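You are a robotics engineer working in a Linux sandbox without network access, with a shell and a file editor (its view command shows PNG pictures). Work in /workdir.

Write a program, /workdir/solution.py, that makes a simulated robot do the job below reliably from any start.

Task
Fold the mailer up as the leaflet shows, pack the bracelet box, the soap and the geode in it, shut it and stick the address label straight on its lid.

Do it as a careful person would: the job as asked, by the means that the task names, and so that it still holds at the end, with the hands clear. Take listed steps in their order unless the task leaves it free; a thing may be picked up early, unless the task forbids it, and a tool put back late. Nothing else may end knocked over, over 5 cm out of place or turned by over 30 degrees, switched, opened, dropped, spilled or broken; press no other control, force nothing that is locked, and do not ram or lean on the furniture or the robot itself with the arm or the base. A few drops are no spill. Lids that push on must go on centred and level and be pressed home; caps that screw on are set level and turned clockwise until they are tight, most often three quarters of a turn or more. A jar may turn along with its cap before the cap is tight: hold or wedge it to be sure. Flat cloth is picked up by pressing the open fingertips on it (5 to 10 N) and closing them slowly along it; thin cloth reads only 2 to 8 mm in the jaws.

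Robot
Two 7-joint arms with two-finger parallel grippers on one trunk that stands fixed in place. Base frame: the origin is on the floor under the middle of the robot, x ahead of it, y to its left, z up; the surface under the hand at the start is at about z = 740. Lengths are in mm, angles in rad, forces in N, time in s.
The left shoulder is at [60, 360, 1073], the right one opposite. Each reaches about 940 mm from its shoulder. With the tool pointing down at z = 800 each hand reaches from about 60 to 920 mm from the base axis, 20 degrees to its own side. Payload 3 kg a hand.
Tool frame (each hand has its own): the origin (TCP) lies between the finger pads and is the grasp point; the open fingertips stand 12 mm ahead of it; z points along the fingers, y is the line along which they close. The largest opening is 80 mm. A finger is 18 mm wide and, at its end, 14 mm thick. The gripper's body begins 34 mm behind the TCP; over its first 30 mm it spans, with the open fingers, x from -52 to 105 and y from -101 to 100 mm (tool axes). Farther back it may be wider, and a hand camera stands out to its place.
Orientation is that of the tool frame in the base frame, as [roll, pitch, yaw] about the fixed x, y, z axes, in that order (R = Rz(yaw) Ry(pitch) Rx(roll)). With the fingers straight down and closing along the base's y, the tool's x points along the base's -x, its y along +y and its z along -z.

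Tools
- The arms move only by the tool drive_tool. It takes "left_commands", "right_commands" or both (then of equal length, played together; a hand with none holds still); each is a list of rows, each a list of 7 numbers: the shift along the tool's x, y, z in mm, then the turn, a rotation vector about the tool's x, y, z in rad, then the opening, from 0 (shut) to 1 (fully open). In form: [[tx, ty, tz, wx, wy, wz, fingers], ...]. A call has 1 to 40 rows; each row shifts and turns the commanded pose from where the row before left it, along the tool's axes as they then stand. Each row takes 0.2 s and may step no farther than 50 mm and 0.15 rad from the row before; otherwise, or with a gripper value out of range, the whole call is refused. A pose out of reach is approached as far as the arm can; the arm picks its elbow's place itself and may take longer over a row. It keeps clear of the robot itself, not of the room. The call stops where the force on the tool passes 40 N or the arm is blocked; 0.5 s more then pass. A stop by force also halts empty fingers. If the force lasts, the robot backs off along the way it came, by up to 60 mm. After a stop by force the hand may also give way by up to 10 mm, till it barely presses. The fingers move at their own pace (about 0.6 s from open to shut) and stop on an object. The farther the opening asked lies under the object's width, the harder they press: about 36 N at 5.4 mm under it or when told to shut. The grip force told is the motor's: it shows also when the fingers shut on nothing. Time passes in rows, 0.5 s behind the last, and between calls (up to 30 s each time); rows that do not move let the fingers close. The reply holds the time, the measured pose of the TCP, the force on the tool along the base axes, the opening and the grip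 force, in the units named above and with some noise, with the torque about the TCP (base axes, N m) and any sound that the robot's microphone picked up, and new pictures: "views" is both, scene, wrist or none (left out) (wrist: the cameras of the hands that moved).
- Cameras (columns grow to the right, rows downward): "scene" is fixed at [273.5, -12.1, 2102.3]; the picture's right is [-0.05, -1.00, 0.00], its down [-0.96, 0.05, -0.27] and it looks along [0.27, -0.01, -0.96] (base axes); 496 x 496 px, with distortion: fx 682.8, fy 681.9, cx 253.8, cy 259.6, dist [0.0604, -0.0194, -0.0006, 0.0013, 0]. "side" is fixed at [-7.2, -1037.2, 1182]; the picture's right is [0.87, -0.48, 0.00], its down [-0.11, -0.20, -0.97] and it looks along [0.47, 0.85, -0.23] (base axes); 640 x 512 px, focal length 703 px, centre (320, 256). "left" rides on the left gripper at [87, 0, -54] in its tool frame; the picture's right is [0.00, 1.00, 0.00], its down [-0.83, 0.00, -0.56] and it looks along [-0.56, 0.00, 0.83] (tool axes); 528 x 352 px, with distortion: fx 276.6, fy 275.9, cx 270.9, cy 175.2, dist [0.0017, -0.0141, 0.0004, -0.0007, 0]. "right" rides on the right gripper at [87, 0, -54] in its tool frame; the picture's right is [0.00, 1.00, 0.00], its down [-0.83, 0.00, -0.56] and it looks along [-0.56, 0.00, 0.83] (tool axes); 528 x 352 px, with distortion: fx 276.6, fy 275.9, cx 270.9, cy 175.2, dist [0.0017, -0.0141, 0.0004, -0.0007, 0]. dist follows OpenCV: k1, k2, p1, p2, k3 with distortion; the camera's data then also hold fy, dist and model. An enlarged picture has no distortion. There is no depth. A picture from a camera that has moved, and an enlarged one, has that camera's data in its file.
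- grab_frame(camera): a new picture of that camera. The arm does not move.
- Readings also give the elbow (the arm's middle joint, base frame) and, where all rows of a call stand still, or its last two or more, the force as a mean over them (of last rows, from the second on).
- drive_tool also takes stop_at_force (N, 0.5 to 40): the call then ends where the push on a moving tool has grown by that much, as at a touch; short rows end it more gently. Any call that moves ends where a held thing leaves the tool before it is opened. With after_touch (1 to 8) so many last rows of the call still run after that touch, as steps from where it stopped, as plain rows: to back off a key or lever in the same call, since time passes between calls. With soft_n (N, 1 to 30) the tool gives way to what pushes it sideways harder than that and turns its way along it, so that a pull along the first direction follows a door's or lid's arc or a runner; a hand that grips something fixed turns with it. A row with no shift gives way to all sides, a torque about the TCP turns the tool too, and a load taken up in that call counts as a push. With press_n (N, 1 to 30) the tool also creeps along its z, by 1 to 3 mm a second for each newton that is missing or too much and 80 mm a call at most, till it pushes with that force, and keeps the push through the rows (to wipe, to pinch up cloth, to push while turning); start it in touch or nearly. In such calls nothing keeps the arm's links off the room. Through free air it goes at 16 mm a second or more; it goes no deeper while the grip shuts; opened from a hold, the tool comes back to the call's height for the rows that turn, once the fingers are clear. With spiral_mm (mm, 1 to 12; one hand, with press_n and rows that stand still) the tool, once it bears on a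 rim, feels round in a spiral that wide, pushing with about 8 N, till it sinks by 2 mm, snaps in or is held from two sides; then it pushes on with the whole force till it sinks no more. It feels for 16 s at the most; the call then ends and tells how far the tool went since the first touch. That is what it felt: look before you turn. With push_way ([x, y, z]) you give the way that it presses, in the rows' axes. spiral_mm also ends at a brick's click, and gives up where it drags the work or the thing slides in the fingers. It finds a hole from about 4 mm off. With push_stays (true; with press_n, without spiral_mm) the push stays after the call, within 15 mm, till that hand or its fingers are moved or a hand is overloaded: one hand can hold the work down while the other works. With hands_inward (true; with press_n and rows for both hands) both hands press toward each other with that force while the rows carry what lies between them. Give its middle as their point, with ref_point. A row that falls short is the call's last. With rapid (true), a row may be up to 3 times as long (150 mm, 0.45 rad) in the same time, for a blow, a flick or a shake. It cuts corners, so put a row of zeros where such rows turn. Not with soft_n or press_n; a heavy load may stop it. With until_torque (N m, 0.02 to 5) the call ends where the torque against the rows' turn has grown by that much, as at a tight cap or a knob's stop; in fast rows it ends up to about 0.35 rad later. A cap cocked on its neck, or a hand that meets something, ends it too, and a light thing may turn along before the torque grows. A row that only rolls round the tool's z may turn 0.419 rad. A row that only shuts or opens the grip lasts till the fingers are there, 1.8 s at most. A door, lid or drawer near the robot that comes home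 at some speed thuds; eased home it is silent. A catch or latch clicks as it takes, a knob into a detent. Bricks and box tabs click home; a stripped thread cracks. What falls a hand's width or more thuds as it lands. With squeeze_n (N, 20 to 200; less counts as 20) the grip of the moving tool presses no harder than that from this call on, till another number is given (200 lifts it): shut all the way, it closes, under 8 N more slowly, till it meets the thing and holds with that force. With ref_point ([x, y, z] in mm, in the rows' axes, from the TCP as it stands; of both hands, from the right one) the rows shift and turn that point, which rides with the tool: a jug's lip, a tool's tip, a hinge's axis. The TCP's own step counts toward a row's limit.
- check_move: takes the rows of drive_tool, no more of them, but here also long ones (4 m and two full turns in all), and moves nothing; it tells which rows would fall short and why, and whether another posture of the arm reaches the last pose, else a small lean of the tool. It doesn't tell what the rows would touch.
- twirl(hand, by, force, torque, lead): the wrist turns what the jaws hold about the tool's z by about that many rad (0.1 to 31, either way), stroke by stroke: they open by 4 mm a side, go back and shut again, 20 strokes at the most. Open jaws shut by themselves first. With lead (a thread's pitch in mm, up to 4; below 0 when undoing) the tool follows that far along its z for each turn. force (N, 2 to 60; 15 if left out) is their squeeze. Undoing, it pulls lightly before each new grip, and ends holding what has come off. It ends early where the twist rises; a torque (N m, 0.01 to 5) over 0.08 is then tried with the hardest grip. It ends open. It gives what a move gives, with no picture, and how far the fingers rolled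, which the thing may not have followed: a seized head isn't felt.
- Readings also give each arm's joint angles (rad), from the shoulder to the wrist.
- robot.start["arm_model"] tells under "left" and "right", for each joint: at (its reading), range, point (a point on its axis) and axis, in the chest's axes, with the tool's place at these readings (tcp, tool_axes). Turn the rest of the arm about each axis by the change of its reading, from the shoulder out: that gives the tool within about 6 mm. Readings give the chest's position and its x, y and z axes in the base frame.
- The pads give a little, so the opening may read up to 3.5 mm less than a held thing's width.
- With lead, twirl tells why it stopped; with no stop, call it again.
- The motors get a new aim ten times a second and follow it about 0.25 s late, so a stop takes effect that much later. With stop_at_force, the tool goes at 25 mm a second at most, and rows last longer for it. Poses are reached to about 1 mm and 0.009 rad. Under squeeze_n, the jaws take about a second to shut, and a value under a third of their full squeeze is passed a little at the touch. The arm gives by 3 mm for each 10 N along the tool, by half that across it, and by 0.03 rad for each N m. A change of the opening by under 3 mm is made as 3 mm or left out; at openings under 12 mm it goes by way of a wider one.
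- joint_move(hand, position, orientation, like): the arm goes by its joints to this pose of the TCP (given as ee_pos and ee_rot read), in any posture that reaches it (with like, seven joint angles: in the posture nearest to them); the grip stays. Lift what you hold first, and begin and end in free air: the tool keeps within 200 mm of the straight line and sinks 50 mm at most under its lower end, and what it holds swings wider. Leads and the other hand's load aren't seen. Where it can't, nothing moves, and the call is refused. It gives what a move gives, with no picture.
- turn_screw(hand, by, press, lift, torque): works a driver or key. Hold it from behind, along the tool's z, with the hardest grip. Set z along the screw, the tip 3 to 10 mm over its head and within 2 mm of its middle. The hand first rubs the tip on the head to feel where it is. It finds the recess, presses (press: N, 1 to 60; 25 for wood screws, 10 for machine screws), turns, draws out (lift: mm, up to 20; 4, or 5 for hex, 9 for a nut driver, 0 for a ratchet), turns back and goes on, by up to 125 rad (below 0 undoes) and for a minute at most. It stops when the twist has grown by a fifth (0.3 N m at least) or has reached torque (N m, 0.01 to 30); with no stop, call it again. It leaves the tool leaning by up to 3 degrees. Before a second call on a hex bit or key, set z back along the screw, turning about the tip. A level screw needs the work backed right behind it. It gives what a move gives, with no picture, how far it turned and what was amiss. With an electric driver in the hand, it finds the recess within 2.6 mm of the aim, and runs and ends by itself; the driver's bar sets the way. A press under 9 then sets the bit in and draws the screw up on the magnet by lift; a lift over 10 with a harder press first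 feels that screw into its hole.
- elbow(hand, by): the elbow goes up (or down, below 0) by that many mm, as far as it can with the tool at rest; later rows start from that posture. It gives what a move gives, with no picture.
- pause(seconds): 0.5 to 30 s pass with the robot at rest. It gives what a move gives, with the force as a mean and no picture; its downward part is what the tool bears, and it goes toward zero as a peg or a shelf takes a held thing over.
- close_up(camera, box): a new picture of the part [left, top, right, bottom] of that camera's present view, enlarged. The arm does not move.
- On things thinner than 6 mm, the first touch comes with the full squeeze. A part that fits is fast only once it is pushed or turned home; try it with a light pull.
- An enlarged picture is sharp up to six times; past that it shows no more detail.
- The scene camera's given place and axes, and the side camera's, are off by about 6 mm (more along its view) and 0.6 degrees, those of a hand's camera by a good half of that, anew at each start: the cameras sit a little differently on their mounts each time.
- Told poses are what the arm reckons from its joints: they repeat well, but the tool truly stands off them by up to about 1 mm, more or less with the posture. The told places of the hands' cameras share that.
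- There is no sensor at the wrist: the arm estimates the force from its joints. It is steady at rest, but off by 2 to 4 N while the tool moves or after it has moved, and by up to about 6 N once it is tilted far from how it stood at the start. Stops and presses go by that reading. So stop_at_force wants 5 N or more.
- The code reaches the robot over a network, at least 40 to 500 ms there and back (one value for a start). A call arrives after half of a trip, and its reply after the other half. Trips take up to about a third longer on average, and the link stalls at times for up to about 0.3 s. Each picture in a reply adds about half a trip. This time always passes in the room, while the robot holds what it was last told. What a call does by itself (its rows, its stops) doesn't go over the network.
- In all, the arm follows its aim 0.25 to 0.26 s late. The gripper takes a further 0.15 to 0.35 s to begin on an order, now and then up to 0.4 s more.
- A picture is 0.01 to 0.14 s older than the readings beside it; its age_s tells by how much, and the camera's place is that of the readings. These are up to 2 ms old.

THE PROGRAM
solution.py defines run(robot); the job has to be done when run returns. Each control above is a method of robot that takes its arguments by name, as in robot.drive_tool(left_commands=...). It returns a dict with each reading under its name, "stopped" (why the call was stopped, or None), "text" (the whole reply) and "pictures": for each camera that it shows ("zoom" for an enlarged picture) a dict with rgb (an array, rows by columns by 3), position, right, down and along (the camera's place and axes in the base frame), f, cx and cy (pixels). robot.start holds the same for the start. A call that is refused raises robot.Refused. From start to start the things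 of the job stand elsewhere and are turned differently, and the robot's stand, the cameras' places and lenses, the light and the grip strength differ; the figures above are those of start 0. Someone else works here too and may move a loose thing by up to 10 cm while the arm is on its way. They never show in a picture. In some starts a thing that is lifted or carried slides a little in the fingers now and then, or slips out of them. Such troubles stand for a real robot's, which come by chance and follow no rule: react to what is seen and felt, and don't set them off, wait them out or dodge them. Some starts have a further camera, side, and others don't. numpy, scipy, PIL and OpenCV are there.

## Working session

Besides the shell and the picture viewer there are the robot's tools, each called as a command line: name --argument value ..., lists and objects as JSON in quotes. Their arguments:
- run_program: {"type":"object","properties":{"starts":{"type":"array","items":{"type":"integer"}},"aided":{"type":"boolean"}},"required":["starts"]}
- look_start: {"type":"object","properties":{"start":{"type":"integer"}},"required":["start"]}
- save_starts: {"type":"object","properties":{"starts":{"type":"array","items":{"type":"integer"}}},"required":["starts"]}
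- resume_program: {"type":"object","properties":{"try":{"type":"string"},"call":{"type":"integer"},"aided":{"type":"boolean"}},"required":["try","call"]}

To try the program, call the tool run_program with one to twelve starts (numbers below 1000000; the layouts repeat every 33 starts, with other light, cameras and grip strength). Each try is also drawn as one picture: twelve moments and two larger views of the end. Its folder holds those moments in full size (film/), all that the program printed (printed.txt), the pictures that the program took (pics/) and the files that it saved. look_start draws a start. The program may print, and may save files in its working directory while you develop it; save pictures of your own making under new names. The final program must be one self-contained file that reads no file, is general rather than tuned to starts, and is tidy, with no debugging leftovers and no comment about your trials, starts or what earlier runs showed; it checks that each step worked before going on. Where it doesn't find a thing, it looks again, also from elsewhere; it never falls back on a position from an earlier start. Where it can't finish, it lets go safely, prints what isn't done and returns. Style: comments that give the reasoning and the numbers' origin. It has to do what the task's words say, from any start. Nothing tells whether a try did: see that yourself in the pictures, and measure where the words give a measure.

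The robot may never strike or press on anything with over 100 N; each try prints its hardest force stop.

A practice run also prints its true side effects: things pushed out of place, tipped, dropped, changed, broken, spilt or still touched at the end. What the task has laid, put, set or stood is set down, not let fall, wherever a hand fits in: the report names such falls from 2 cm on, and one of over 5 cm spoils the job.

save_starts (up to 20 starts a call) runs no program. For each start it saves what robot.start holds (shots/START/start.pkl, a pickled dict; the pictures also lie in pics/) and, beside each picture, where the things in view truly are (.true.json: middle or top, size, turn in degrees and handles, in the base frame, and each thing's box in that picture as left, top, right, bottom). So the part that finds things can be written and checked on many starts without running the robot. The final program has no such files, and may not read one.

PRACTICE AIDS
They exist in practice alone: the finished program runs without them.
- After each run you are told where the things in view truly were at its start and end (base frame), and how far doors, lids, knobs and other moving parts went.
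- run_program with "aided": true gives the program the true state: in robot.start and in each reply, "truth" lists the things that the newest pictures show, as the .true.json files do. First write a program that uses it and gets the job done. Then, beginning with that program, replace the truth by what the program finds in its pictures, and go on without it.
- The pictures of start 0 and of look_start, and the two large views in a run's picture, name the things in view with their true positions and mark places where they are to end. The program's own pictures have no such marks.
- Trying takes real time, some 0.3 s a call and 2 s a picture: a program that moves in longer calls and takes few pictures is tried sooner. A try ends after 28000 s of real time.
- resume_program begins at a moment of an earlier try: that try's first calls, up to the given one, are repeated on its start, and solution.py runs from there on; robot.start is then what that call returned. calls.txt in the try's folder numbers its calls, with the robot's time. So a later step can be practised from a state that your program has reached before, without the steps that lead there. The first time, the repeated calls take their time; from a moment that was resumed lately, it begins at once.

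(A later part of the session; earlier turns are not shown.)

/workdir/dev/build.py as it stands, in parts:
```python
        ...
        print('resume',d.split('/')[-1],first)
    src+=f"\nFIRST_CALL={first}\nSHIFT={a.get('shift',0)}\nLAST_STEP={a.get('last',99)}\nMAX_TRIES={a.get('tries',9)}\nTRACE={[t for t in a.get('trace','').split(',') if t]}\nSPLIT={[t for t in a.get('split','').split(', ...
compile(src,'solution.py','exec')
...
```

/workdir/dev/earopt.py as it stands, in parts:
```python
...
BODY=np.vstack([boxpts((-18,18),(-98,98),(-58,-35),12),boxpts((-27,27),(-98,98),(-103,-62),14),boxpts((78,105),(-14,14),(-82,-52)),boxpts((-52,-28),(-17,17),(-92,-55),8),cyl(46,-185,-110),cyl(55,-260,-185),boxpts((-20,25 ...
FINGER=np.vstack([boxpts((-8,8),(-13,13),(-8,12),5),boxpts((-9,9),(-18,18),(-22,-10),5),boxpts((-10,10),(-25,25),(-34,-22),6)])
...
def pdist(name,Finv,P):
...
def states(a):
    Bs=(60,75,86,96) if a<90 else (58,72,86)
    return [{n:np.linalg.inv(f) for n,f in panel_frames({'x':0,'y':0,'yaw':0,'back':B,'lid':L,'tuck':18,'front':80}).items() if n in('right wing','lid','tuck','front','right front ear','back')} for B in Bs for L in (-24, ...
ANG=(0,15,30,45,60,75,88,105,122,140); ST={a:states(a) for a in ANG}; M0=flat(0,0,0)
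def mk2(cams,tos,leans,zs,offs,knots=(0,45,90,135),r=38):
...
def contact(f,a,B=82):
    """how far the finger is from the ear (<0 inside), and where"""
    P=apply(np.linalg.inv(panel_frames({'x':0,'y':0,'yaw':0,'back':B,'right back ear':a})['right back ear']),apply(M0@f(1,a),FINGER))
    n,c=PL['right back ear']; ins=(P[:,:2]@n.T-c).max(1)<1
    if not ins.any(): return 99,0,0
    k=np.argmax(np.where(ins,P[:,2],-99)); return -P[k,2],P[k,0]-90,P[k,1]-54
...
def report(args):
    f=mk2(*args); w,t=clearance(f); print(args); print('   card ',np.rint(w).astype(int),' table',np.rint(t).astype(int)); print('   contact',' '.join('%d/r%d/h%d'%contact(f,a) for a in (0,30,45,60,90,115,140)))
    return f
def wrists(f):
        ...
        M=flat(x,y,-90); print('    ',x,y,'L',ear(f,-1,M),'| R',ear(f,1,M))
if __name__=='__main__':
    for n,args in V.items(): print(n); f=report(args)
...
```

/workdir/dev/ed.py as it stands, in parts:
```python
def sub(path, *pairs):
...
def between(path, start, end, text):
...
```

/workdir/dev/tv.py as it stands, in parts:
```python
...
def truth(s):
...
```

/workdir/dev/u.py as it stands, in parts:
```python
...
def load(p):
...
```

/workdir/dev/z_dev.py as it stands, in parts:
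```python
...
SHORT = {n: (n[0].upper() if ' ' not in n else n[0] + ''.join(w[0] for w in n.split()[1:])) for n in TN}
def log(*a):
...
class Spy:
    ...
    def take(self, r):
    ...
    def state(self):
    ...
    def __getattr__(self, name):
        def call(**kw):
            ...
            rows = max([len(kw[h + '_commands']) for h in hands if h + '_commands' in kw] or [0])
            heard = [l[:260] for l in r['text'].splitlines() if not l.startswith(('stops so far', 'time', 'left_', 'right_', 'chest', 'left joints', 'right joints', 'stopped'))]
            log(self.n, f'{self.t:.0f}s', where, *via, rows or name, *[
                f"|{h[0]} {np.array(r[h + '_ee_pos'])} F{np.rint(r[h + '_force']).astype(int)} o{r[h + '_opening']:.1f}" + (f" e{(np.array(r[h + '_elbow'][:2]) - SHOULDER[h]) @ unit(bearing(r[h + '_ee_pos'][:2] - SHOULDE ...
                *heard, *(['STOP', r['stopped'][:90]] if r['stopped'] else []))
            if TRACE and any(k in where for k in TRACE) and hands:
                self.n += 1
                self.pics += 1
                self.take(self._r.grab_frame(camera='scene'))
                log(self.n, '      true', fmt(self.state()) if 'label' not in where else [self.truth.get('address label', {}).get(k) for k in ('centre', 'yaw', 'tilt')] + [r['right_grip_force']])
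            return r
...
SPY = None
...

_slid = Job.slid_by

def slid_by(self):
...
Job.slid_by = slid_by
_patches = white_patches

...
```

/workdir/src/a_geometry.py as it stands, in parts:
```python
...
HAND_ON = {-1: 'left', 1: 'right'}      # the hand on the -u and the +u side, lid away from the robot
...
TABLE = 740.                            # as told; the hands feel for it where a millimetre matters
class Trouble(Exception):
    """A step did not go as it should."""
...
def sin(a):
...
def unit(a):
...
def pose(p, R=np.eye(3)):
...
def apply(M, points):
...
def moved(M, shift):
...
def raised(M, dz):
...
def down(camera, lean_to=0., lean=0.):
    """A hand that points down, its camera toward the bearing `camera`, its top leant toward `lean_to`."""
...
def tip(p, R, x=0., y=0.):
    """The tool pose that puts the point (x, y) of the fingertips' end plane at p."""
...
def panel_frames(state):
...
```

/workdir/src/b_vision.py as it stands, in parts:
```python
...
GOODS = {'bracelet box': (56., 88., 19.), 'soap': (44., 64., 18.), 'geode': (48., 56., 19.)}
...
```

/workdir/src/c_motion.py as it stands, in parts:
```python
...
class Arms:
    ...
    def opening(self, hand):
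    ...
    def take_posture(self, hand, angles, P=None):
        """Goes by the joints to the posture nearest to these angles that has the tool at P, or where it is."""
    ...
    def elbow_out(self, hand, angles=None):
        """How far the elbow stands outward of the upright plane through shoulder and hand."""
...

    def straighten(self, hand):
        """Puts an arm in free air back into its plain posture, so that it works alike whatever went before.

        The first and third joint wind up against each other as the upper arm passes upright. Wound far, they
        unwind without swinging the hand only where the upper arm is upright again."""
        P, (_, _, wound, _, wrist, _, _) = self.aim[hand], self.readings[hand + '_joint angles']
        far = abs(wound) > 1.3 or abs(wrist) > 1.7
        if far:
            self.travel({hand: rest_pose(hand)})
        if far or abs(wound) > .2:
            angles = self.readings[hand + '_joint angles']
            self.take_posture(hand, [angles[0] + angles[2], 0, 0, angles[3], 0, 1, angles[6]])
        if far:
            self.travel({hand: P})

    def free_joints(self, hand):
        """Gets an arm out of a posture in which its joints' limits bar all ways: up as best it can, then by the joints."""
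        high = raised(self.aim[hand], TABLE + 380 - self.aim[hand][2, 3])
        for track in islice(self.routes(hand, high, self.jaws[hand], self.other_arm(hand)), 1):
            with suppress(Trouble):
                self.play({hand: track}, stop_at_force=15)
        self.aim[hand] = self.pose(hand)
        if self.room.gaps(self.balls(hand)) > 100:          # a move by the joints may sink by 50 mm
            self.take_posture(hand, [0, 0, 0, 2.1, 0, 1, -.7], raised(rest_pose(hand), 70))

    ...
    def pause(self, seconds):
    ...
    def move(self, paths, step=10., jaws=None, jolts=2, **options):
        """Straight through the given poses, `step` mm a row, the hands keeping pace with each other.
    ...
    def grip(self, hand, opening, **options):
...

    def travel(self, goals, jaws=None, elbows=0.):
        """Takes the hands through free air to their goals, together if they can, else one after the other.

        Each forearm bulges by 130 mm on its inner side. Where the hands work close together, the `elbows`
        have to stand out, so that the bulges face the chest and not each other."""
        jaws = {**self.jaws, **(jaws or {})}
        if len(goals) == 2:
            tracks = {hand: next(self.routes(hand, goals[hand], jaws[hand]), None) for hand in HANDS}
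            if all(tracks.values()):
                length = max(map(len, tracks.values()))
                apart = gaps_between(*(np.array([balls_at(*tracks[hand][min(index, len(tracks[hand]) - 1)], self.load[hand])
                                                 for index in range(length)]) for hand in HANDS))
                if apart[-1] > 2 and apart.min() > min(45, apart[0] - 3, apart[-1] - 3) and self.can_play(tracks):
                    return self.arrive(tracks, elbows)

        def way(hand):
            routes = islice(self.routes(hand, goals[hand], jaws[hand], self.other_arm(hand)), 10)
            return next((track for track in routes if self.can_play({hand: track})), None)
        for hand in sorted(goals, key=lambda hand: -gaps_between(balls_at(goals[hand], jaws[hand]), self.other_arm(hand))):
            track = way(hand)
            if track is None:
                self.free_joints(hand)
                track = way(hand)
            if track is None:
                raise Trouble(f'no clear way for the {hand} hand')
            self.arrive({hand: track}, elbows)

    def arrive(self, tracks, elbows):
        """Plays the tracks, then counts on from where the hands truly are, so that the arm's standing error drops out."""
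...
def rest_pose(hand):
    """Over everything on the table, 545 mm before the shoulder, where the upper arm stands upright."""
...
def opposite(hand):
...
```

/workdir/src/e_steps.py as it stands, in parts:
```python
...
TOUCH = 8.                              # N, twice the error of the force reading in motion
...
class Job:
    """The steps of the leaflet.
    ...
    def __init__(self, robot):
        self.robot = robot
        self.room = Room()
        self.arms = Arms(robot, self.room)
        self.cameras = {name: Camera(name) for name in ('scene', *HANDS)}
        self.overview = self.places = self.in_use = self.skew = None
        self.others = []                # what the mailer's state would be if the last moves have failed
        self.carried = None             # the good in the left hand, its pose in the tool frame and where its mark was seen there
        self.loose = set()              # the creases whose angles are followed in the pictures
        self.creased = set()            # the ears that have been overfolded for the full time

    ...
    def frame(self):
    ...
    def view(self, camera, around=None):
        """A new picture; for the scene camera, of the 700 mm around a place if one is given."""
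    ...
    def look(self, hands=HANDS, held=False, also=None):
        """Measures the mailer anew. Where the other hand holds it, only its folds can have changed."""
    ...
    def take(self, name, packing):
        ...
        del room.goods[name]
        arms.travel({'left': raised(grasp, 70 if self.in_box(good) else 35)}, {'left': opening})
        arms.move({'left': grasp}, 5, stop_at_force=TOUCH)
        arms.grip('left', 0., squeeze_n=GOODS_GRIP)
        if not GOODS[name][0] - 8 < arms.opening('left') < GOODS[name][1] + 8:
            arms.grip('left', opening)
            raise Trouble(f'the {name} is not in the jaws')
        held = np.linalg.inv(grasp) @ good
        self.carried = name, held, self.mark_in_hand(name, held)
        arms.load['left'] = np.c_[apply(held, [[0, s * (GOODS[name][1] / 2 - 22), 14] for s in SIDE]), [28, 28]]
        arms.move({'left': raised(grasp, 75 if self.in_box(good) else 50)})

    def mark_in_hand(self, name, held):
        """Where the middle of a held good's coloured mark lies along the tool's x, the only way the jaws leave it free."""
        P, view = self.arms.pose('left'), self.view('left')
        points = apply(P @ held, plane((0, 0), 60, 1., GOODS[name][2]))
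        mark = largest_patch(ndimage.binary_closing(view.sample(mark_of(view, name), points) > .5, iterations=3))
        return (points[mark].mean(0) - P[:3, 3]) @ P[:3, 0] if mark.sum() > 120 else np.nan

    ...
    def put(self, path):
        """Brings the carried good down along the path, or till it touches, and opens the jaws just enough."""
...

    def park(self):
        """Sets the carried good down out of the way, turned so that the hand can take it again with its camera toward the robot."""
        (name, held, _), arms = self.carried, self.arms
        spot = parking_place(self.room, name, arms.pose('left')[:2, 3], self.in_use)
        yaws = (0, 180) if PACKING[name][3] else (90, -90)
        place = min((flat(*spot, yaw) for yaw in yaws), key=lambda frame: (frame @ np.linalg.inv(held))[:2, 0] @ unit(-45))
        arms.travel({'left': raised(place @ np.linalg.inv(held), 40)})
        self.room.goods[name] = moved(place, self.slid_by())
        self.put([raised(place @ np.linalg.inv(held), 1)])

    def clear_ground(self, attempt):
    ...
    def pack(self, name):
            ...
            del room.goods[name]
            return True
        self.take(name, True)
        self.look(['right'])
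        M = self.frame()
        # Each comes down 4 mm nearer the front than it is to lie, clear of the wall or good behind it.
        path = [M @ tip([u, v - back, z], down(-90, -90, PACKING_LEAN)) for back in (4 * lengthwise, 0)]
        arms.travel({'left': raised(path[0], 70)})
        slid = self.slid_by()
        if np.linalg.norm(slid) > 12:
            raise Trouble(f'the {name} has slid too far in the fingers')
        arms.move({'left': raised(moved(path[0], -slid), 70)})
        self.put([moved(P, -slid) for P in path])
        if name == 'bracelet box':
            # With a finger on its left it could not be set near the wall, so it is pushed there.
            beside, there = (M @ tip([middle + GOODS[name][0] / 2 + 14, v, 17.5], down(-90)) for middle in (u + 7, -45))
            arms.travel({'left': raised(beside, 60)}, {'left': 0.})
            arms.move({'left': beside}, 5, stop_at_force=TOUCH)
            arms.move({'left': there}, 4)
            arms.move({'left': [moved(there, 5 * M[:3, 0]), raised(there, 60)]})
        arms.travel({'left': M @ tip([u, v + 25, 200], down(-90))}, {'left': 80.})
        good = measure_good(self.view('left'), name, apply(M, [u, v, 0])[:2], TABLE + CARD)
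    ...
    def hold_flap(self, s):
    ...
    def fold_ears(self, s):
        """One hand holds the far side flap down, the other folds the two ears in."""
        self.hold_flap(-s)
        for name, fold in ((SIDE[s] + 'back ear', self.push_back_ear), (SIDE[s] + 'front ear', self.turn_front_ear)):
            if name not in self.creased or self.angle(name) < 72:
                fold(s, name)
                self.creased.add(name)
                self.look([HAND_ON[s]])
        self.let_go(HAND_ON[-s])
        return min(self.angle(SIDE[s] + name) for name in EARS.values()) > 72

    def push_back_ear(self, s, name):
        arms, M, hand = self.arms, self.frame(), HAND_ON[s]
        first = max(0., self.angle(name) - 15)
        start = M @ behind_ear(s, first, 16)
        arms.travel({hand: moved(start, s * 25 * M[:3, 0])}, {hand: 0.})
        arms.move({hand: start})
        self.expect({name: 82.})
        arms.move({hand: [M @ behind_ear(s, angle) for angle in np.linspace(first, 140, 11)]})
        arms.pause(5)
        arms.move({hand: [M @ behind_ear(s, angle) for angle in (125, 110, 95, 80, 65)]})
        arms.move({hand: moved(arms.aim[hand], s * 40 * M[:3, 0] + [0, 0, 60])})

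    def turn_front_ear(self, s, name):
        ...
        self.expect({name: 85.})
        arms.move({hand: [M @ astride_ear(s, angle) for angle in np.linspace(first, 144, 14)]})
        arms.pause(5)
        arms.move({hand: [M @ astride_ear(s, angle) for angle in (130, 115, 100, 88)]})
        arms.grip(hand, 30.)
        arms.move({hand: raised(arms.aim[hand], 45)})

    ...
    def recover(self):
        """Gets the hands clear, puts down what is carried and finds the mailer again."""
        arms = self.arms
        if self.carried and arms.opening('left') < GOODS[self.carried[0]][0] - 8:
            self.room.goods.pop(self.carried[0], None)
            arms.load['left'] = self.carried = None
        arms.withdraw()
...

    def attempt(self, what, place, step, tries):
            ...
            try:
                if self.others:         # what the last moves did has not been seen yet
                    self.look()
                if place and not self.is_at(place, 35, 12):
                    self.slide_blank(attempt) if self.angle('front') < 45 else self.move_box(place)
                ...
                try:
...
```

```bash
cd /workdir && cat > /tmp/g.py <<'E'
exec(open('/workdir/dev/earopt.py').read().replace("if __name__=='__main__':","if 0:"))
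names=('right wing','lid','front','right front ear','back')
for a in (0,30,60,88,122):
    res=[]
    for cam in range(-100,21,15):
      for to in (-35,-20,-5,10):
        for lean in (20,28,36,44,52,60):
          if lean*sin(-to)>14: continue
          for z in (34,40):
            f=mk2((cam,)*4,(to,)*4,(lean,)*4,(z,)*4,(16,)*4)
            P=apply(M0@f(1,a),BODY); t=P[:,2].min()-TABLE-3
            if t<10: continue
            d,r,h=contact(f,a)
            if d>50: continue
            f=mk2((cam,)*4,(to,)*4,(lean,)*4,(z,)*4,(16-d,)*4); P=apply(M0@f(1,a),BODY)
            w=min(pdist(n,s[n],P) for s in ST[a] for n in names)
            res.append((round(w),round(t),cam,to,lean,z,round(16-d),round(r),round(h)))
    print(a,'(card,table,cam,to,lean,z,off,r,h)'); print('  '+'\n  '.join(str(r) for r in sorted(res)[:-9:-1]))
E
time python3 /tmp/g.py
```

```text
0 (card,table,cam,to,lean,z,off,r,h)
  (5, 11, -10, 10, 44, 40, 15, 43, 37)
  (5, 11, -25, -5, 44, 40, 17, 42, 40)
  (4, 18, -25, 10, 44, 40, 17, 40, 40)
  (4, 13, 20, -5, 44, 40, 17, 39, 44)
  (4, 12, -25, 10, 44, 34, 17, 40, 34)
  (3, 18, -40, -5, 44, 40, 17, 39, 43)
  (3, 12, -40, -5, 44, 34, 18, 43, 41)
  (1, 27, -40, -5, 36, 34, 18, 42, 41)
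30 (card,table,cam,to,lean,z,off,r,h)
  (10, 18, -40, -5, 44, 40, 15, 44, 37)
  (10, 12, -40, -5, 44, 34, 15, 44, 31)
  (9, 11, -40, 10, 44, 40, 15, 45, 39)
  (8, 11, -55, -5, 44, 40, 16, 41, 40)
  (7, 11, -10, 10, 44, 40, 15, 38, 45)
  (7, 11, -25, -5, 44, 40, 14, 35, 45)
  (5, 18, -25, 10, 44, 40, 14, 35, 47)
  (5, 18, -55, -5, 36, 34, 16, 41, 33)
60 (card,table,cam,to,lean,z,off,r,h)
  (12, 12, -85, -20, 36, 34, 16, 41, 33)
  (11, 18, -85, -20, 36, 40, 16, 41, 39)
  (9, 21, -10, -20, 36, 34, 15, 44, 31)
  (8, 27, -10, -20, 36, 40, 15, 44, 37)
  (8, 11, -55, -5, 44, 40, 13, 48, 37)
  (5, 33, -85, -20, 28, 40, 16, 41, 38)
  (5, 27, -85, -20, 28, 34, 16, 41, 32)
  (5, 24, -70, -20, 36, 40, 15, 44, 37)
88 (card,table,cam,to,lean,z,off,r,h)
  (9, 21, -25, -20, 36, 34, 13, 47, 32)
  (8, 27, -25, -20, 36, 40, 13, 47, 38)
  (8, 10, -100, -20, 36, 34, 14, 44, 33)
  (7, 16, -100, -20, 36, 40, 14, 44, 39)
  (5, 38, -25, -20, 28, 34, 14, 46, 31)
  (4, 44, -25, -20, 28, 40, 14, 46, 37)
  (1, 55, -25, -20, 20, 34, 14, 46, 30)
  (1, 18, -85, -20, 36, 40, 13, 47, 37)
122 (card,table,cam,to,lean,z,off,r,h)
  (11, 48, -100, -35, 20, 40, 16, 36, 40)
  (11, 42, -100, -35, 20, 34, 16, 36, 34)
  (11, 33, -55, -20, 36, 40, 11, 47, 41)
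  (10, 62, -55, -35, 20, 40, 13, 47, 37)
  (10, 57, -70, -35, 20, 40, 15, 43, 38)
  (10, 52, -85, -35, 20, 40, 16, 40, 39)
  (10, 46, -85, -35, 20, 34, 16, 40, 33)
  (9, 56, -55, -35, 20, 34, 13, 47, 31)
real	0m4.057s
user	0m4.104s
sys	0m0.069s
```

```bash
cd /workdir && cat > /tmp/g.py <<'E'
exec(open('/workdir/dev/earopt.py').read().replace("if __name__=='__main__':","if 0:"))
for args in (((-48,-72,-95,-92),(-12,-18,-20,-38),(41,38,35,18),(31,37,39,26),(19,16,14,15)),
             ((-45,-72,-92,-92),(-12,-18,-22,-40),(40,38,34,20),(30,37,39,27),(19,16,14,15)),):
    f=report(args)
    print('   B75 ',' '.join('%d/r%d/h%d'%contact(f,a,75) for a in (0,30,45,60,90,115,140)))
    wrists(f)
    for a in (0,):
        for du,gap in ((25,16),(12,16),(0,16),(0,8)):
            P=apply(M0@moved(f(1,0,gap),[du,0,0]),np.vstack([BODY,FINGER]))
            print(du,gap,[round(min(pdist(n,np.linalg.inv(panel_frames({'x':0,'y':0,'yaw':0,'back':B,'lid':L})[n]),P) for n in ('right wing','right back ear'))) for B,L in ((60,-24),(61,-12),(66,-18),(72,-12),(72,-26))],end=' ')
    print()
E
time python3 /tmp/g.py
```

```text
((-48, -72, -95, -92), (-12, -18, -20, -38), (41, 38, 35, 18), (31, 37, 39, 26), (19, 16, 14, 15))
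   card  [ 0  5  5 11 12  8  2 12 11  5]  table [15 15 15 16 15 16 17 25 33 40]
   contact 0/r43/h42 0/r38/h34 0/r40/h35 0/r42/h36 0/r45/h37 0/r35/h32 0/r42/h25
   B75  -5/r43/h41 -3/r47/h38 -3/r43/h31 -2/r45/h31 0/r49/h31 1/r39/h28 1/r44/h21
     470 -30 L q6  0.54  0.43  0.33  0.03 q5 1.2..1.9 lim 0.58 | R q6  0.61  0.51  0.42  0.02 q5 1.4..1.9 lim 0.60
     470 200 L q6  0.74  0.66  0.57  0.13 q5 1.3..1.6 lim 0.51 | R q6  0.20  0.08 -0.05 -0.58 q5 1.5..2.2 lim 0.00
     570 200 L q6  0.74  0.64  0.56  0.21 q5 1.0..1.3 lim 0.76 | R q6  0.26  0.15  0.13  0.38 q5 0.7..1.2 lim 0.70
     610 -30 L q6  0.50  0.39  0.32  0.28 q5 0.8..1.3 lim 0.78 | R q6  0.55  0.45  0.37  0.25 q5 0.8..1.3 lim 0.78
25 16 [10, 10, 13, 16, 16] 12 16 [3, 3, 7, 10, 10] 0 16 [0, 1, 4, 6, 8] 0 8 [0, 0, 0, 1, 1] 
((-45, -72, -92, -92), (-12, -18, -22, -40), (40, 38, 34, 20), (30, 37, 39, 27), (19, 16, 14, 15))
   card  [ 2  5  6 11 10  5  0 14 12  8]  table [15 17 16 16 17 18 20 26 33 38]
   contact 0/r43/h40 0/r38/h33 0/r40/h35 0/r42/h35 0/r46/h36 0/r36/h33 0/r42/h27
   B75  -5/r43/h40 -3/r47/h38 -3/r43/h31 -2/r46/h31 1/r45/h33 1/r39/h28 2/r44/h23
     470 -30 L q6  0.52  0.43  0.30 -0.04 q5 1.3..2.0 lim 0.53 | R q6  0.59  0.51  0.39 -0.03 q5 1.6..1.9 lim 0.55
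     470 200 L q6  0.72  0.65  0.54  0.13 q5 1.2..1.7 lim 0.50 | R q6  0.18  0.07 -0.08 -0.58 q5 1.5..2.2 lim 0.00
     570 200 L q6  0.72  0.64  0.53  0.19 q5 1.0..1.3 lim 0.76 | R q6  0.26  0.15  0.11  0.32 q5 0.8..1.2 lim 0.68
     610 -30 L q6  0.48  0.38  0.29  0.23 q5 0.9..1.3 lim 0.75 | R q6  0.54  0.44  0.34  0.20 q5 0.9..1.3 lim 0.75
25 16 [10, 11, 13, 16, 16] 12 16 [3, 3, 7, 10, 10] 0 16 [0, 1, 4, 3, 7] 0 8 [0, 0, 0, 0, 0] 
real	0m5.320s
user	0m5.049s
sys	0m0.173s
```

```bash
cd /workdir && cat dev/ed.py && python3 - <<'E'
exec(open('/workdir/dev/ed.py').read())
between('e','    def mark_in_hand(self, name, held):','    def park(self):','''    def put(self, path, early):
        """Brings the carried good down along the path, or till it touches, and opens the jaws just enough.

        A good that has slid down in the fingers touches sooner. More than `early` mm sooner, it has met something else."""
        arms, above = self.arms, self.arms.aim['left'][2, 3]
        if self.has_slipped():
            raise Trouble(f'the {self.carried[0]} slipped out of the fingers')
        try:
            arms.move({'left': path}, 5, stop_at_force=TOUCH)
        except Knock:
            if arms.pose('left')[2, 3] > path[-1][2, 3] + early:
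                raise
        arms.load['left'] = self.carried = None
        arms.grip('left', arms.opening('left') + 8)
        arms.move({'left': raised(arms.aim['left'], above - arms.aim['left'][2, 3])})

    def has_slipped(self):
        return self.arms.opening('left') < GOODS[self.carried[0]][0] - 8

''')
sub('e',("self.carried = name, held, self.mark_in_hand(name, held)","self.carried = name, held"),
("# the good in the left hand, its pose in the tool frame and where its mark was seen there","# the good in the left hand and its pose in the tool frame"),
("(name, held, _), arms = self.carried, self.arms","(name, held), arms = self.carried, self.arms"),
("""        self.room.goods[name] = moved(place, self.slid_by())
        self.put([raised(place @ np.linalg.inv(held), 1)])
""","""        self.put([raised(place @ np.linalg.inv(held), 1)], 25)
        self.room.goods[name] = place
"""),
("""        slid = self.slid_by()
        if np.linalg.norm(slid) > 12:
            raise Trouble(f'the {name} has slid too far in the fingers')
        arms.move({'left': raised(moved(path[0], -slid), 70)})
        self.put([moved(P, -slid) for P in path])
""","""        self.put(path, 13)              # the soap, the lowest of the goods, is 18 mm high
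"""),
("""        if self.carried and arms.opening('left') < GOODS[self.carried[0]][0] - 8:
            self.room.goods.pop(self.carried[0], None)
""","""        if self.carried and self.has_slipped():
"""),
("""                fold(s, name)
                self.creased.add(name)
""","""                fold(s, name)
"""),
("""np.linspace(first, 140, 11)]})
        arms.pause(5)
""","""np.linspace(first, 140, 11)]})
        arms.pause(5)
        self.creased.add(name)
"""),
("""np.linspace(first, 144, 14)]})
        arms.pause(5)
""","""np.linspace(first, 144, 14)]})
        arms.pause(5)
        self.creased.add(name)
"""))
s=open('dev/z_dev.py').read()
a=s.index('_slid = Job.slid_by'); b=s.index('_patches = white_patches')
s=s[:a]+s[b:]
s=s.replace("self.take(self._r.grab_frame(camera='scene'))","self.take(self._r.grab_frame(camera=opposite(hands[0]) if 'ear' in where else 'scene'))")
open('dev/z_dev.py','w').write(s)
E
grep -n "GOODS = " -A2 src/a_geometry.py; sed -n 1,30p src/a_geometry.py
```

```text
def sub(path, *pairs):
    path='/workdir/src/'+{'a':'a_geometry','b':'b_vision','c':'c_motion','d':'d_plan','e':'e_steps','f':'f_run'}[path]+'.py' if len(path)==1 else path
    s=open(path).read()
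    for a,b in pairs:
        assert s.count(a)==1,(s.count(a),a)
        s=s.replace(a,b)
    open(path,'w').write(s)
def between(path, start, end, text):
    path='/workdir/src/'+{'a':'a_geometry','b':'b_vision','c':'c_motion','d':'d_plan','e':'e_steps','f':'f_run'}[path]+'.py'
    s=open(path).read()
    assert s.count(start)==1,(s.count(start),start)
    i=s.index(start); j=s.index(end,i+1)
    open(path,'w').write(s[:i]+text+s[j:])
"""Folds a flat mailer, packs three goods in it, shuts it and sticks the address label on.

Lengths are in mm and angles in degrees. The mailer's frame has its origin on the table under
the middle of the base, u toward the right wall, v toward the lid and z up.

The mailer is followed by fitting a hinged model of it to its outline in the pictures. Each step
looks, acts, looks again and is repeated if the model does not show what the step was for.
"""
import re
from contextlib import suppress
from itertools import islice

import cv2
import numpy as np
from scipy import ndimage
from scipy.spatial.transform import Rotation

HANDS = ('left', 'right')
HAND_ON = {-1: 'left', 1: 'right'}      # the hand on the -u and the +u side, lid away from the robot
OUTWARD = {'left': 1, 'right': -1}      # each hand's own side along the robot's y
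SHOULDER = {'left': np.array([60., 360.]), 'right': np.array([60., -360.])}
TABLE = 740.                            # as told; the hands feel for it where a millimetre matters


class Trouble(Exception):
    """A step did not go as it should."""


class Knock(Trouble):
    """The robot stopped a move because a hand met something."""
```

```bash
cd /workdir && python3 - <<'E'
exec(open('/workdir/dev/ed.py').read())
between('c','    def straighten(self, hand):','    def free_joints','''    def is_wound(self, hand):
        """The first and third joint wind up against each other as the upper arm passes upright, and so does the wrist."""
        _, _, upper_arm, _, forearm, _, _ = self.readings[hand + '_joint angles']
        return abs(upper_arm) > 1.3 or abs(forearm) > 1.7

    def straighten(self, hand):
        """Puts an arm in free air back into its plain posture, so that it works alike whatever went before.

        Wound far, it unwinds without swinging the hand only where the upper arm is upright again."""
        P, wound = self.aim[hand], self.is_wound(hand)
        if wound:
            self.go({hand: rest_pose(hand)})
        angles = self.readings[hand + '_joint angles']
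        if wound or abs(angles[2]) > .2:
            self.take_posture(hand, [angles[0] + angles[2], 0, 0, angles[3], 0, 1, angles[6]])
        if wound:
            self.go({hand: P})

''')
sub('c',('''    def travel(self, goals, jaws=None, elbows=0.):
        """Takes the hands through free air to their goals, together if they can, else one after the other.

        Each forearm bulges by 130 mm on its inner side. Where the hands work close together, the `elbows`
        have to stand out, so that the bulges face the chest and not each other."""
        jaws''','''    def travel(self, goals, jaws=None, elbows=0.):
        """Takes the hands through free air to their goals, with the elbows at least so far out if they can be.

        Each forearm bulges by 130 mm on its inner side. Where the hands work close together, the elbows
        have to stand out, so that the bulges face the chest and not each other."""
        self.go(goals, jaws, elbows)
        for hand in goals:
            if self.elbow_out(hand) < elbows - 50 and self.is_wound(hand):
                self.straighten(hand)
                self.arrive({hand: [(goals[hand], self.jaws[hand])]}, elbows)

    def go(self, goals, jaws=None, elbows=0.):
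        """Moves both hands together if their ways keep apart, else one after the other."""
        jaws'''))
sub('e',('''                if self.others:         # what the last moves did has not been seen yet
                    self.look()
''','''                if self.carried or self.others:         # the last recovery was cut short
                    self.recover()
'''))
E
grep -n "others" src/e_steps.py; sed -i 's/if .* not in (.attempt., .view.)/&/' dev/z_dev.py; grep -n "'travel'" dev/z_dev.py | cut -c1-160
```

```text
9:ROLLING_ELBOWS = 100.                   # the hands work farther apart on the side walls than on the others
27:        self.others = []                # what the mailer's state would be if the last moves have failed
46:        self.others = self.others or [self.room.mailer]
81:            guesses = [self.room.mailer] + self.others
86:                self.room.mailer, self.others = state, []
566:        self.others.append({**self.room.mailer, **dict(zip(names, (52., 46., 58.)))})       # rolled and sprung open
860:                if self.carried or self.others:         # the last recovery was cut short
45:                    and not any(f.name == 'travel' for f in traceback.extract_stack()):
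```

```bash
cd /workdir && cat > dev/x20.py <<'E'
VARIANT = ((-55, -65, -75, -90), (-18, -15, -30, -50), (44, 37, 22, 14), (34, 34, 30, 22), (21, 16, 16, 15))
def experiment(job):
    arms = job.arms
    def f(s, angle, gap=0.):
        camera, lean_to, lean, z, offset = (np.interp(angle, (0, 45, 90, 135), values) for values in VARIANT)
        if s < 0:
            camera, lean_to = 180 - camera, 180 - lean_to
        u, v = np.array([90, 54 + .14 * z]) + 38 * unit(-angle) + (offset + gap) * unit(90 - angle)
        return tip([s * u, v, z], down(camera, lean_to, lean))
    s = 1
    job.hold_flap(-s)
    M, hand = job.frame(), HAND_ON[s]
    start = M @ f(s, 0, 16)
    arms.travel({hand: moved(start, s * 25 * M[:3, 0])}, {hand: 0.})
    arms.move({hand: start})
    log('holder', arms.elbow_out('left'), arms.readings['left_force'], np.round(arms.readings['left_joint angles'], 2).tolist())
    for a in np.linspace(0, 140, 11):
        arms.move({hand: M @ f(s, a)})
        F, T = (M[:3, :3].T @ arms.readings[hand + k] for k in ('_force', '_ft_torque'))
        job.view('scene', apply(M, [0, 60, 60]))
        job.view('left')
        st = SPY.state()
        print(f'a={a:.0f} F', np.rint(F), 'T', np.round(T, 2).tolist(), {SHORT[k]: round(st[k]) for k in ('right back ear', 'back', 'lid', 'right outer', 'right wing') if k in st})
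        if np.linalg.norm(F) > 20:
            break
E
python3 dev/build.py run=098/12 step=7 exp=x20
```

```text
resume 098_start12 329
```

resume_program --try "098_start12" --call 329 --aided true

```text
start 12: the program ran to its end; ended at 672 s after 39 calls; force stops 0; side effects: mailer right dust is still touched; mailer right back ear is still touched; mailer left inner is still touched; picture: runs/100_start12/film.png
truly, at the start (base frame, mm): mailer middle [523.0, -6.0, 742.0], turned -117.0 degrees; bracelet box middle [411.0, 269.0, 749.0], turned -81.0 degrees; mailer inside top [526.0, -8.0, 743.0], turned -117.0 degrees; soap middle [521.0, 308.0, 749.0], turned -27.0 degrees; geode middle [655.0, 153.0, 752.0], turned -61.0 degrees; address label middle [597.0, -401.0, 815.0], turned -81.0 degrees; mailer right back ear middle [544.0, -144.0, 741.0], turned to 0.0 degrees (shut 90.0, open 0.0); mailer left inner wall middle [607.0, 160.0, 742.0], turned to 0.0 degrees (shut 90.0, open 0.0); mailer right lid wing middle [623.0, -173.0, 741.0], turned to 0.0 degrees (shut 90.0, open 0.0); mailer left front ear middle [501.0, 132.0, 742.0], turned to -0.0 degrees (shut 90.0, open 0.0); red candle middle [519.0, 554.0, 774.0], turned -90.0 degrees; mailer right outer wall middle [467.0, -115.0, 742.0], turned to -0.0 degrees (shut 90.0, open 0.0); mailer back wall middle [597.0, -44.0, 741.0], turned to 0.0 degrees (shut 90.0, open 0.0); mailer left wall top middle [592.0, 132.0, 742.0], turned to -0.0 degrees (shut 90.0, open 0.0); mailer right wall top middle [453.0, -144.0, 742.0], turned to -0.0 degrees (shut 90.0, open 0.0); mailer lid middle [669.0, -80.0, 741.0], turned to -0.0 degrees (shut 90.0, open 0.0)
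truly, at the end (base frame, mm): mailer middle [500.0, 31.0, 748.0], turned -90.0 degrees; bracelet box middle [644.0, 500.0, 749.0], turned -90.0 degrees; mailer inside top [504.0, 31.0, 749.0], turned -90.0 degrees; soap middle [631.0, 370.0, 749.0], turned 180.0 degrees; geode middle [735.0, 310.0, 749.0], turned -178.0 degrees; address label middle [597.0, -401.0, 815.0], turned -81.0 degrees; mailer left inner wall middle [498.0, 217.0, 741.0], turned to 0.4 degrees (shut 90.0, open 0.0); mailer right back ear middle [530.0, -69.0, 778.0], turned to 61.9 degrees (shut 90.0, open 0.0); mailer left wall top middle [499.0, 185.0, 741.0], turned to 0.4 degrees (shut 90.0, open 0.0); mailer right outer wall middle [500.0, -91.0, 749.0], turned to -11.4 degrees (shut 90.0, open 0.0); mailer left outer wall middle [499.0, 153.0, 742.0], turned to 2.6 degrees (shut 90.0, open 0.0); mailer right wall top middle [501.0, -123.0, 745.0], turned to 2.7 degrees (shut 90.0, open 0.0); mailer right inner wall middle [501.0, -155.0, 743.0], turned to 2.3 degrees (shut 90.0, open 0.0); mailer left back ear middle [549.0, 146.0, 768.0], turned to -0.3 degrees (shut 90.0, open 0.0); mailer right front ear middle [442.0, -82.0, 782.0], turned to -0.8 degrees (shut 90.0, open 0.0); mailer right lid wing middle [554.0, -65.0, 864.0], turned to 2.6 degrees (shut 90.0, open 0.0)
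truly, parts that move: mailer right back ear turns from 90 (shut) to 0 (open) degrees: 0 at the start, 0 to 61.9 on the way, 61.9 at the end; mailer left inner wall turns from 90 (shut) to 0 (open) degrees: 0 at the start, 0 to 0.5 on the way, 0.4 at the end; mailer right lid wing turns from 90 (shut) to 0 (open) degrees: 0 at the start, -1.1 to 2.6 on the way, 2.6 at the end; mailer left front ear turns from 90 (shut) to 0 (open) degrees: -0 at the start, -0.8 to -0 on the way, -0.8 at the end; mailer right outer wall turns from 90 (shut) to 0 (open) degrees: -0 at the start, -11.4 to 0.1 on the way, -11.4 at the end; mailer back wall turns from 90 (shut) to 0 (open) degrees: 0 at the start, 0 to 62.5 on the way, 62.5 at the end; mailer left wall top turns from 90 (shut) to 0 (open) degrees: -0 at the start, -0.4 to 0.4 on the way, 0.4 at the end; mailer right wall top turns from 90 (shut) to 0 (open) degrees: -0 at the start, -0 to 2.7 on the way, 2.7 at the end
a=0 F [3. 2. 1.] T [-0.21, 0.17, -0.16] {'rbe': 9, 'ro': 0, 'rw': 0}
a=14 F [ 2.  3. -1.] T [-0.11, 0.13, 0.02] {'rbe': 13, 'ro': 0, 'rw': 0}
a=28 F [2. 4. 0.] T [-0.21, 0.13, -0.02] {'rbe': 22, 'ro': 0, 'rw': 0}
a=42 F [ 2.  3. -1.] T [-0.11, 0.32, -0.11] {'rbe': 39, 'ro': 0, 'rw': 0}
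a=56 F [7. 4. 2.] T [-0.08, 0.57, -0.26] {'rbe': 49, 'ro': 0, 'rw': -1}
a=70 F [10.  5.  3.] T [0.03, 0.73, -0.36] {'rbe': 60, 'ro': -8, 'rw': 2}
a=84 F [26.  4.  8.] T [-0.0, 1.56, -0.62] {'rbe': 62, 'ro': -11, 'rw': 2}
```

```bash
cd /workdir && python3 - <<'E'
s=open('dev/x20.py').read()
s=s.replace("VARIANT = ((-55, -65, -75, -90), (-18, -15, -30, -50), (44, 37, 22, 14), (34, 34, 30, 22), (21, 16, 16, 15))","VARIANT = ((-55, -70, -85, -90), (-20, -18, -24, -45), (41, 37, 28, 16), (29, 39, 42, 26), (21, 16, 15, 15))")
s=s.replace("if k in st})","if k in st}, 'wing', np.rint(apply(np.linalg.inv(M), SPY.truth['mailer right lid wing']['centre'])))")
s=s.replace("        job.view('left')\n","")
open('dev/x20.py','w').write(s)
E
python3 dev/build.py run=098/12 step=7 exp=x20
```

```text
resume 098_start12 329
```

resume_program --try "098_start12" --call 329 --aided true

```text
start 12: the program ran to its end; ended at 676 s after 40 calls; force stops 0; side effects: mailer right back ear is still touched; mailer left inner is still touched; picture: runs/101_start12/film.png
truly, at the start (base frame, mm): mailer middle [523.0, -6.0, 742.0], turned -117.0 degrees; bracelet box middle [411.0, 269.0, 749.0], turned -81.0 degrees; mailer inside top [526.0, -8.0, 743.0], turned -117.0 degrees; soap middle [521.0, 308.0, 749.0], turned -27.0 degrees; geode middle [655.0, 153.0, 752.0], turned -61.0 degrees; address label middle [597.0, -401.0, 815.0], turned -81.0 degrees; mailer right back ear middle [544.0, -144.0, 741.0], turned to 0.0 degrees (shut 90.0, open 0.0); mailer left inner wall middle [607.0, 160.0, 742.0], turned to 0.0 degrees (shut 90.0, open 0.0); mailer right lid wing middle [623.0, -173.0, 741.0], turned to 0.0 degrees (shut 90.0, open 0.0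); mailer left front ear middle [501.0, 132.0, 742.0], turned to -0.0 degrees (shut 90.0, open 0.0); red candle middle [519.0, 554.0, 774.0], turned -90.0 degrees; mailer right outer wall middle [467.0, -115.0, 742.0], turned to -0.0 degrees (shut 90.0, open 0.0); mailer back wall middle [597.0, -44.0, 741.0], turned to 0.0 degrees (shut 90.0, open 0.0); mailer left wall top middle [592.0, 132.0, 742.0], turned to -0.0 degrees (shut 90.0, open 0.0); mailer right wall top middle [453.0, -144.0, 742.0], turned to -0.0 degrees (shut 90.0, open 0.0); mailer lid middle [669.0, -80.0, 741.0], turned to -0.0 degrees (shut 90.0, open 0.0)
truly, at the end (base frame, mm): mailer middle [500.0, 30.0, 742.0], turned -90.0 degrees; bracelet box middle [644.0, 500.0, 749.0], turned -90.0 degrees; mailer inside top [504.0, 30.0, 743.0], turned -90.0 degrees; soap middle [631.0, 370.0, 749.0], turned 180.0 degrees; geode middle [735.0, 310.0, 749.0], turned -178.0 degrees; address label middle [597.0, -401.0, 815.0], turned -81.0 degrees; mailer left inner wall middle [498.0, 217.0, 741.0], turned to 0.4 degrees (shut 90.0, open 0.0); mailer left wall top middle [499.0, 185.0, 741.0], turned to -0.4 degrees (shut 90.0, open 0.0); mailer right back ear middle [548.0, -42.0, 773.0], turned to 138.6 degrees (shut 90.0, open 0.0); mailer left outer wall middle [499.0, 153.0, 742.0], turned to -0.0 degrees (shut 90.0, open 0.0); mailer right outer wall middle [500.0, -92.0, 742.0], turned to 0.4 degrees (shut 90.0, open 0.0); mailer back wall middle [563.0, 31.0, 769.0], turned to 71.1 degrees (shut 90.0, open 0.0); mailer left front ear middle [440.0, 143.0, 769.0], turned to -0.8 degrees (shut 90.0, open 0.0); mailer right front ear middle [441.0, -84.0, 769.0], turned to -0.8 degrees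 (shut 90.0, open 0.0); mailer right wall top middle [500.0, -125.0, 742.0], turned to 0.0 degrees (shut 90.0, open 0.0); mailer left back ear middle [562.0, 144.0, 768.0], turned to 0.2 degrees (shut 90.0, open 0.0)
truly, parts that move: mailer right back ear turns from 90 (shut) to 0 (open) degrees: 0 at the start, 0 to 138.7 on the way, 138.6 at the end; mailer left inner wall turns from 90 (shut) to 0 (open) degrees: 0 at the start, 0 to 0.8 on the way, 0.4 at the end; mailer right lid wing turns from 90 (shut) to 0 (open) degrees: 0 at the start, 0 to 0.1 on the way, 0.1 at the end; mailer left front ear turns from 90 (shut) to 0 (open) degrees: -0 at the start, -0.8 to -0 on the way, -0.8 at the end; mailer right outer wall turns from 90 (shut) to 0 (open) degrees: -0 at the start, -0 to 0.4 on the way, 0.4 at the end; mailer back wall turns from 90 (shut) to 0 (open) degrees: 0 at the start, 0 to 76.1 on the way, 71.1 at the end; mailer left wall top turns from 90 (shut) to 0 (open) degrees: -0 at the start, -0.4 to 0.6 on the way, -0.4 at the end; mailer right wall top turns from 90 (shut) to 0 (open) degrees: -0 at the start, -0 to -0 on the way, 0 at the end
a=0 F [2. 4. 5.] T [-0.17, 0.41, 0.09] {'rbe': 11, 'ro': 0, 'rw': 0} wing [104. 101. 101.]
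a=14 F [-0.  3. -2.] T [-0.15, 0.25, -0.08] {'rbe': 13, 'ro': 0, 'rw': 0} wing [103.  82. 108.]
a=28 F [ 2.  3. -2.] T [0.01, 0.28, -0.05] {'rbe': 21, 'ro': 0, 'rw': 0} wing [101.  73. 114.]
a=42 F [ 2.  3. -1.] T [-0.15, 0.24, -0.13] {'rbe': 38, 'ro': 0, 'rw': 0} wing [100.  73. 116.]
a=56 F [ 2.  3. -0.] T [0.02, 0.26, -0.23] {'rbe': 53, 'ro': 0, 'rw': 0} wing [ 99.  74. 117.]
a=70 F [2. 2. 0.] T [-0.03, 0.09, -0.05] {'rbe': 69, 'ro': 0, 'rw': 0} wing [ 99.  76. 116.]
a=84 F [ 3.  2. -0.] T [-0.11, 0.33, -0.03] {'rbe': 82, 'ro': 0, 'rw': 0} wing [100.  79. 115.]
a=98 F [ 3.  2. -0.] T [0.02, 0.21, -0.28] {'rbe': 101, 'ro': 0, 'rw': 0} wing [102.  80. 111.]
a=112 F [3. 0. 1.] T [0.07, 0.32, -0.1] {'rbe': 117, 'ro': 0, 'rw': 0} wing [103.  83. 107.]
a=126 F [2. 0. 1.] T [0.03, 0.11, -0.21] {'rbe': 128, 'B': 75, 'ro': 0} wing [103.  83. 107.]
a=140 F [ 3. -1.  0.] T [0.1, 0.13, -0.08] {'rbe': 139, 'B': 71, 'ro': 0} wing [103.  83. 107.]
```

```bash
cd /workdir && ls && ls src dev && wc -l src/* && grep -n "behind_ear" -r src dev/*.py | head -20
```

```text
dev
pics
runs
shots
solution.py
src
start0
dev:
after.sh
build.py
dry.py
dryall.sh
earopt.py
ed.py
el.py
gaps1.py
gaps2.py
gaps3.py
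geo.py
lay.py
lg.sh
lib0.py
man.py
mont.py
old
plan_test.py
slid.py
sq.sh
tr.sh
tv.py
u.py
wound.py
x1.py
x2.py
x20.py
x3.py
x4.py
x5.py
z_dev.py

src:
a_geometry.py
b_vision.py
c_motion.py
d_plan.py
e_steps.py
f_run.py
   201 src/a_geometry.py
   353 src/b_vision.py
   452 src/c_motion.py
   265 src/d_plan.py
   873 src/e_steps.py
    10 src/f_run.py
  2154 total
src/e_steps.py:453:        start = M @ behind_ear(s, first, 16)
src/e_steps.py:457:        arms.move({hand: [M @ behind_ear(s, angle) for angle in np.linspace(first, 140, 11)]})
src/e_steps.py:460:        arms.move({hand: [M @ behind_ear(s, angle) for angle in (125, 110, 95, 80, 65)]})
src/d_plan.py:45:def behind_ear(s, angle, gap=0.):
src/d_plan.py:127:    (moved(behind_ear(s, 0, 16), [25 * s, 0, 0]), 0), (behind_ear(s, 45), 0), (beside_flap(s, 224, 0), 80),
dev/gaps2.py:4:    h=HAND_ON[s]; st=M@behind_ear(s,0,16); H0=moved(st,s*25*M[:3,0])
dev/gaps2.py:6:    path=[st]+[M@behind_ear(s,a) for a in np.linspace(0,140,11)]+[M@behind_ear(s,a) for a in (125,110,95,80,65)]
```

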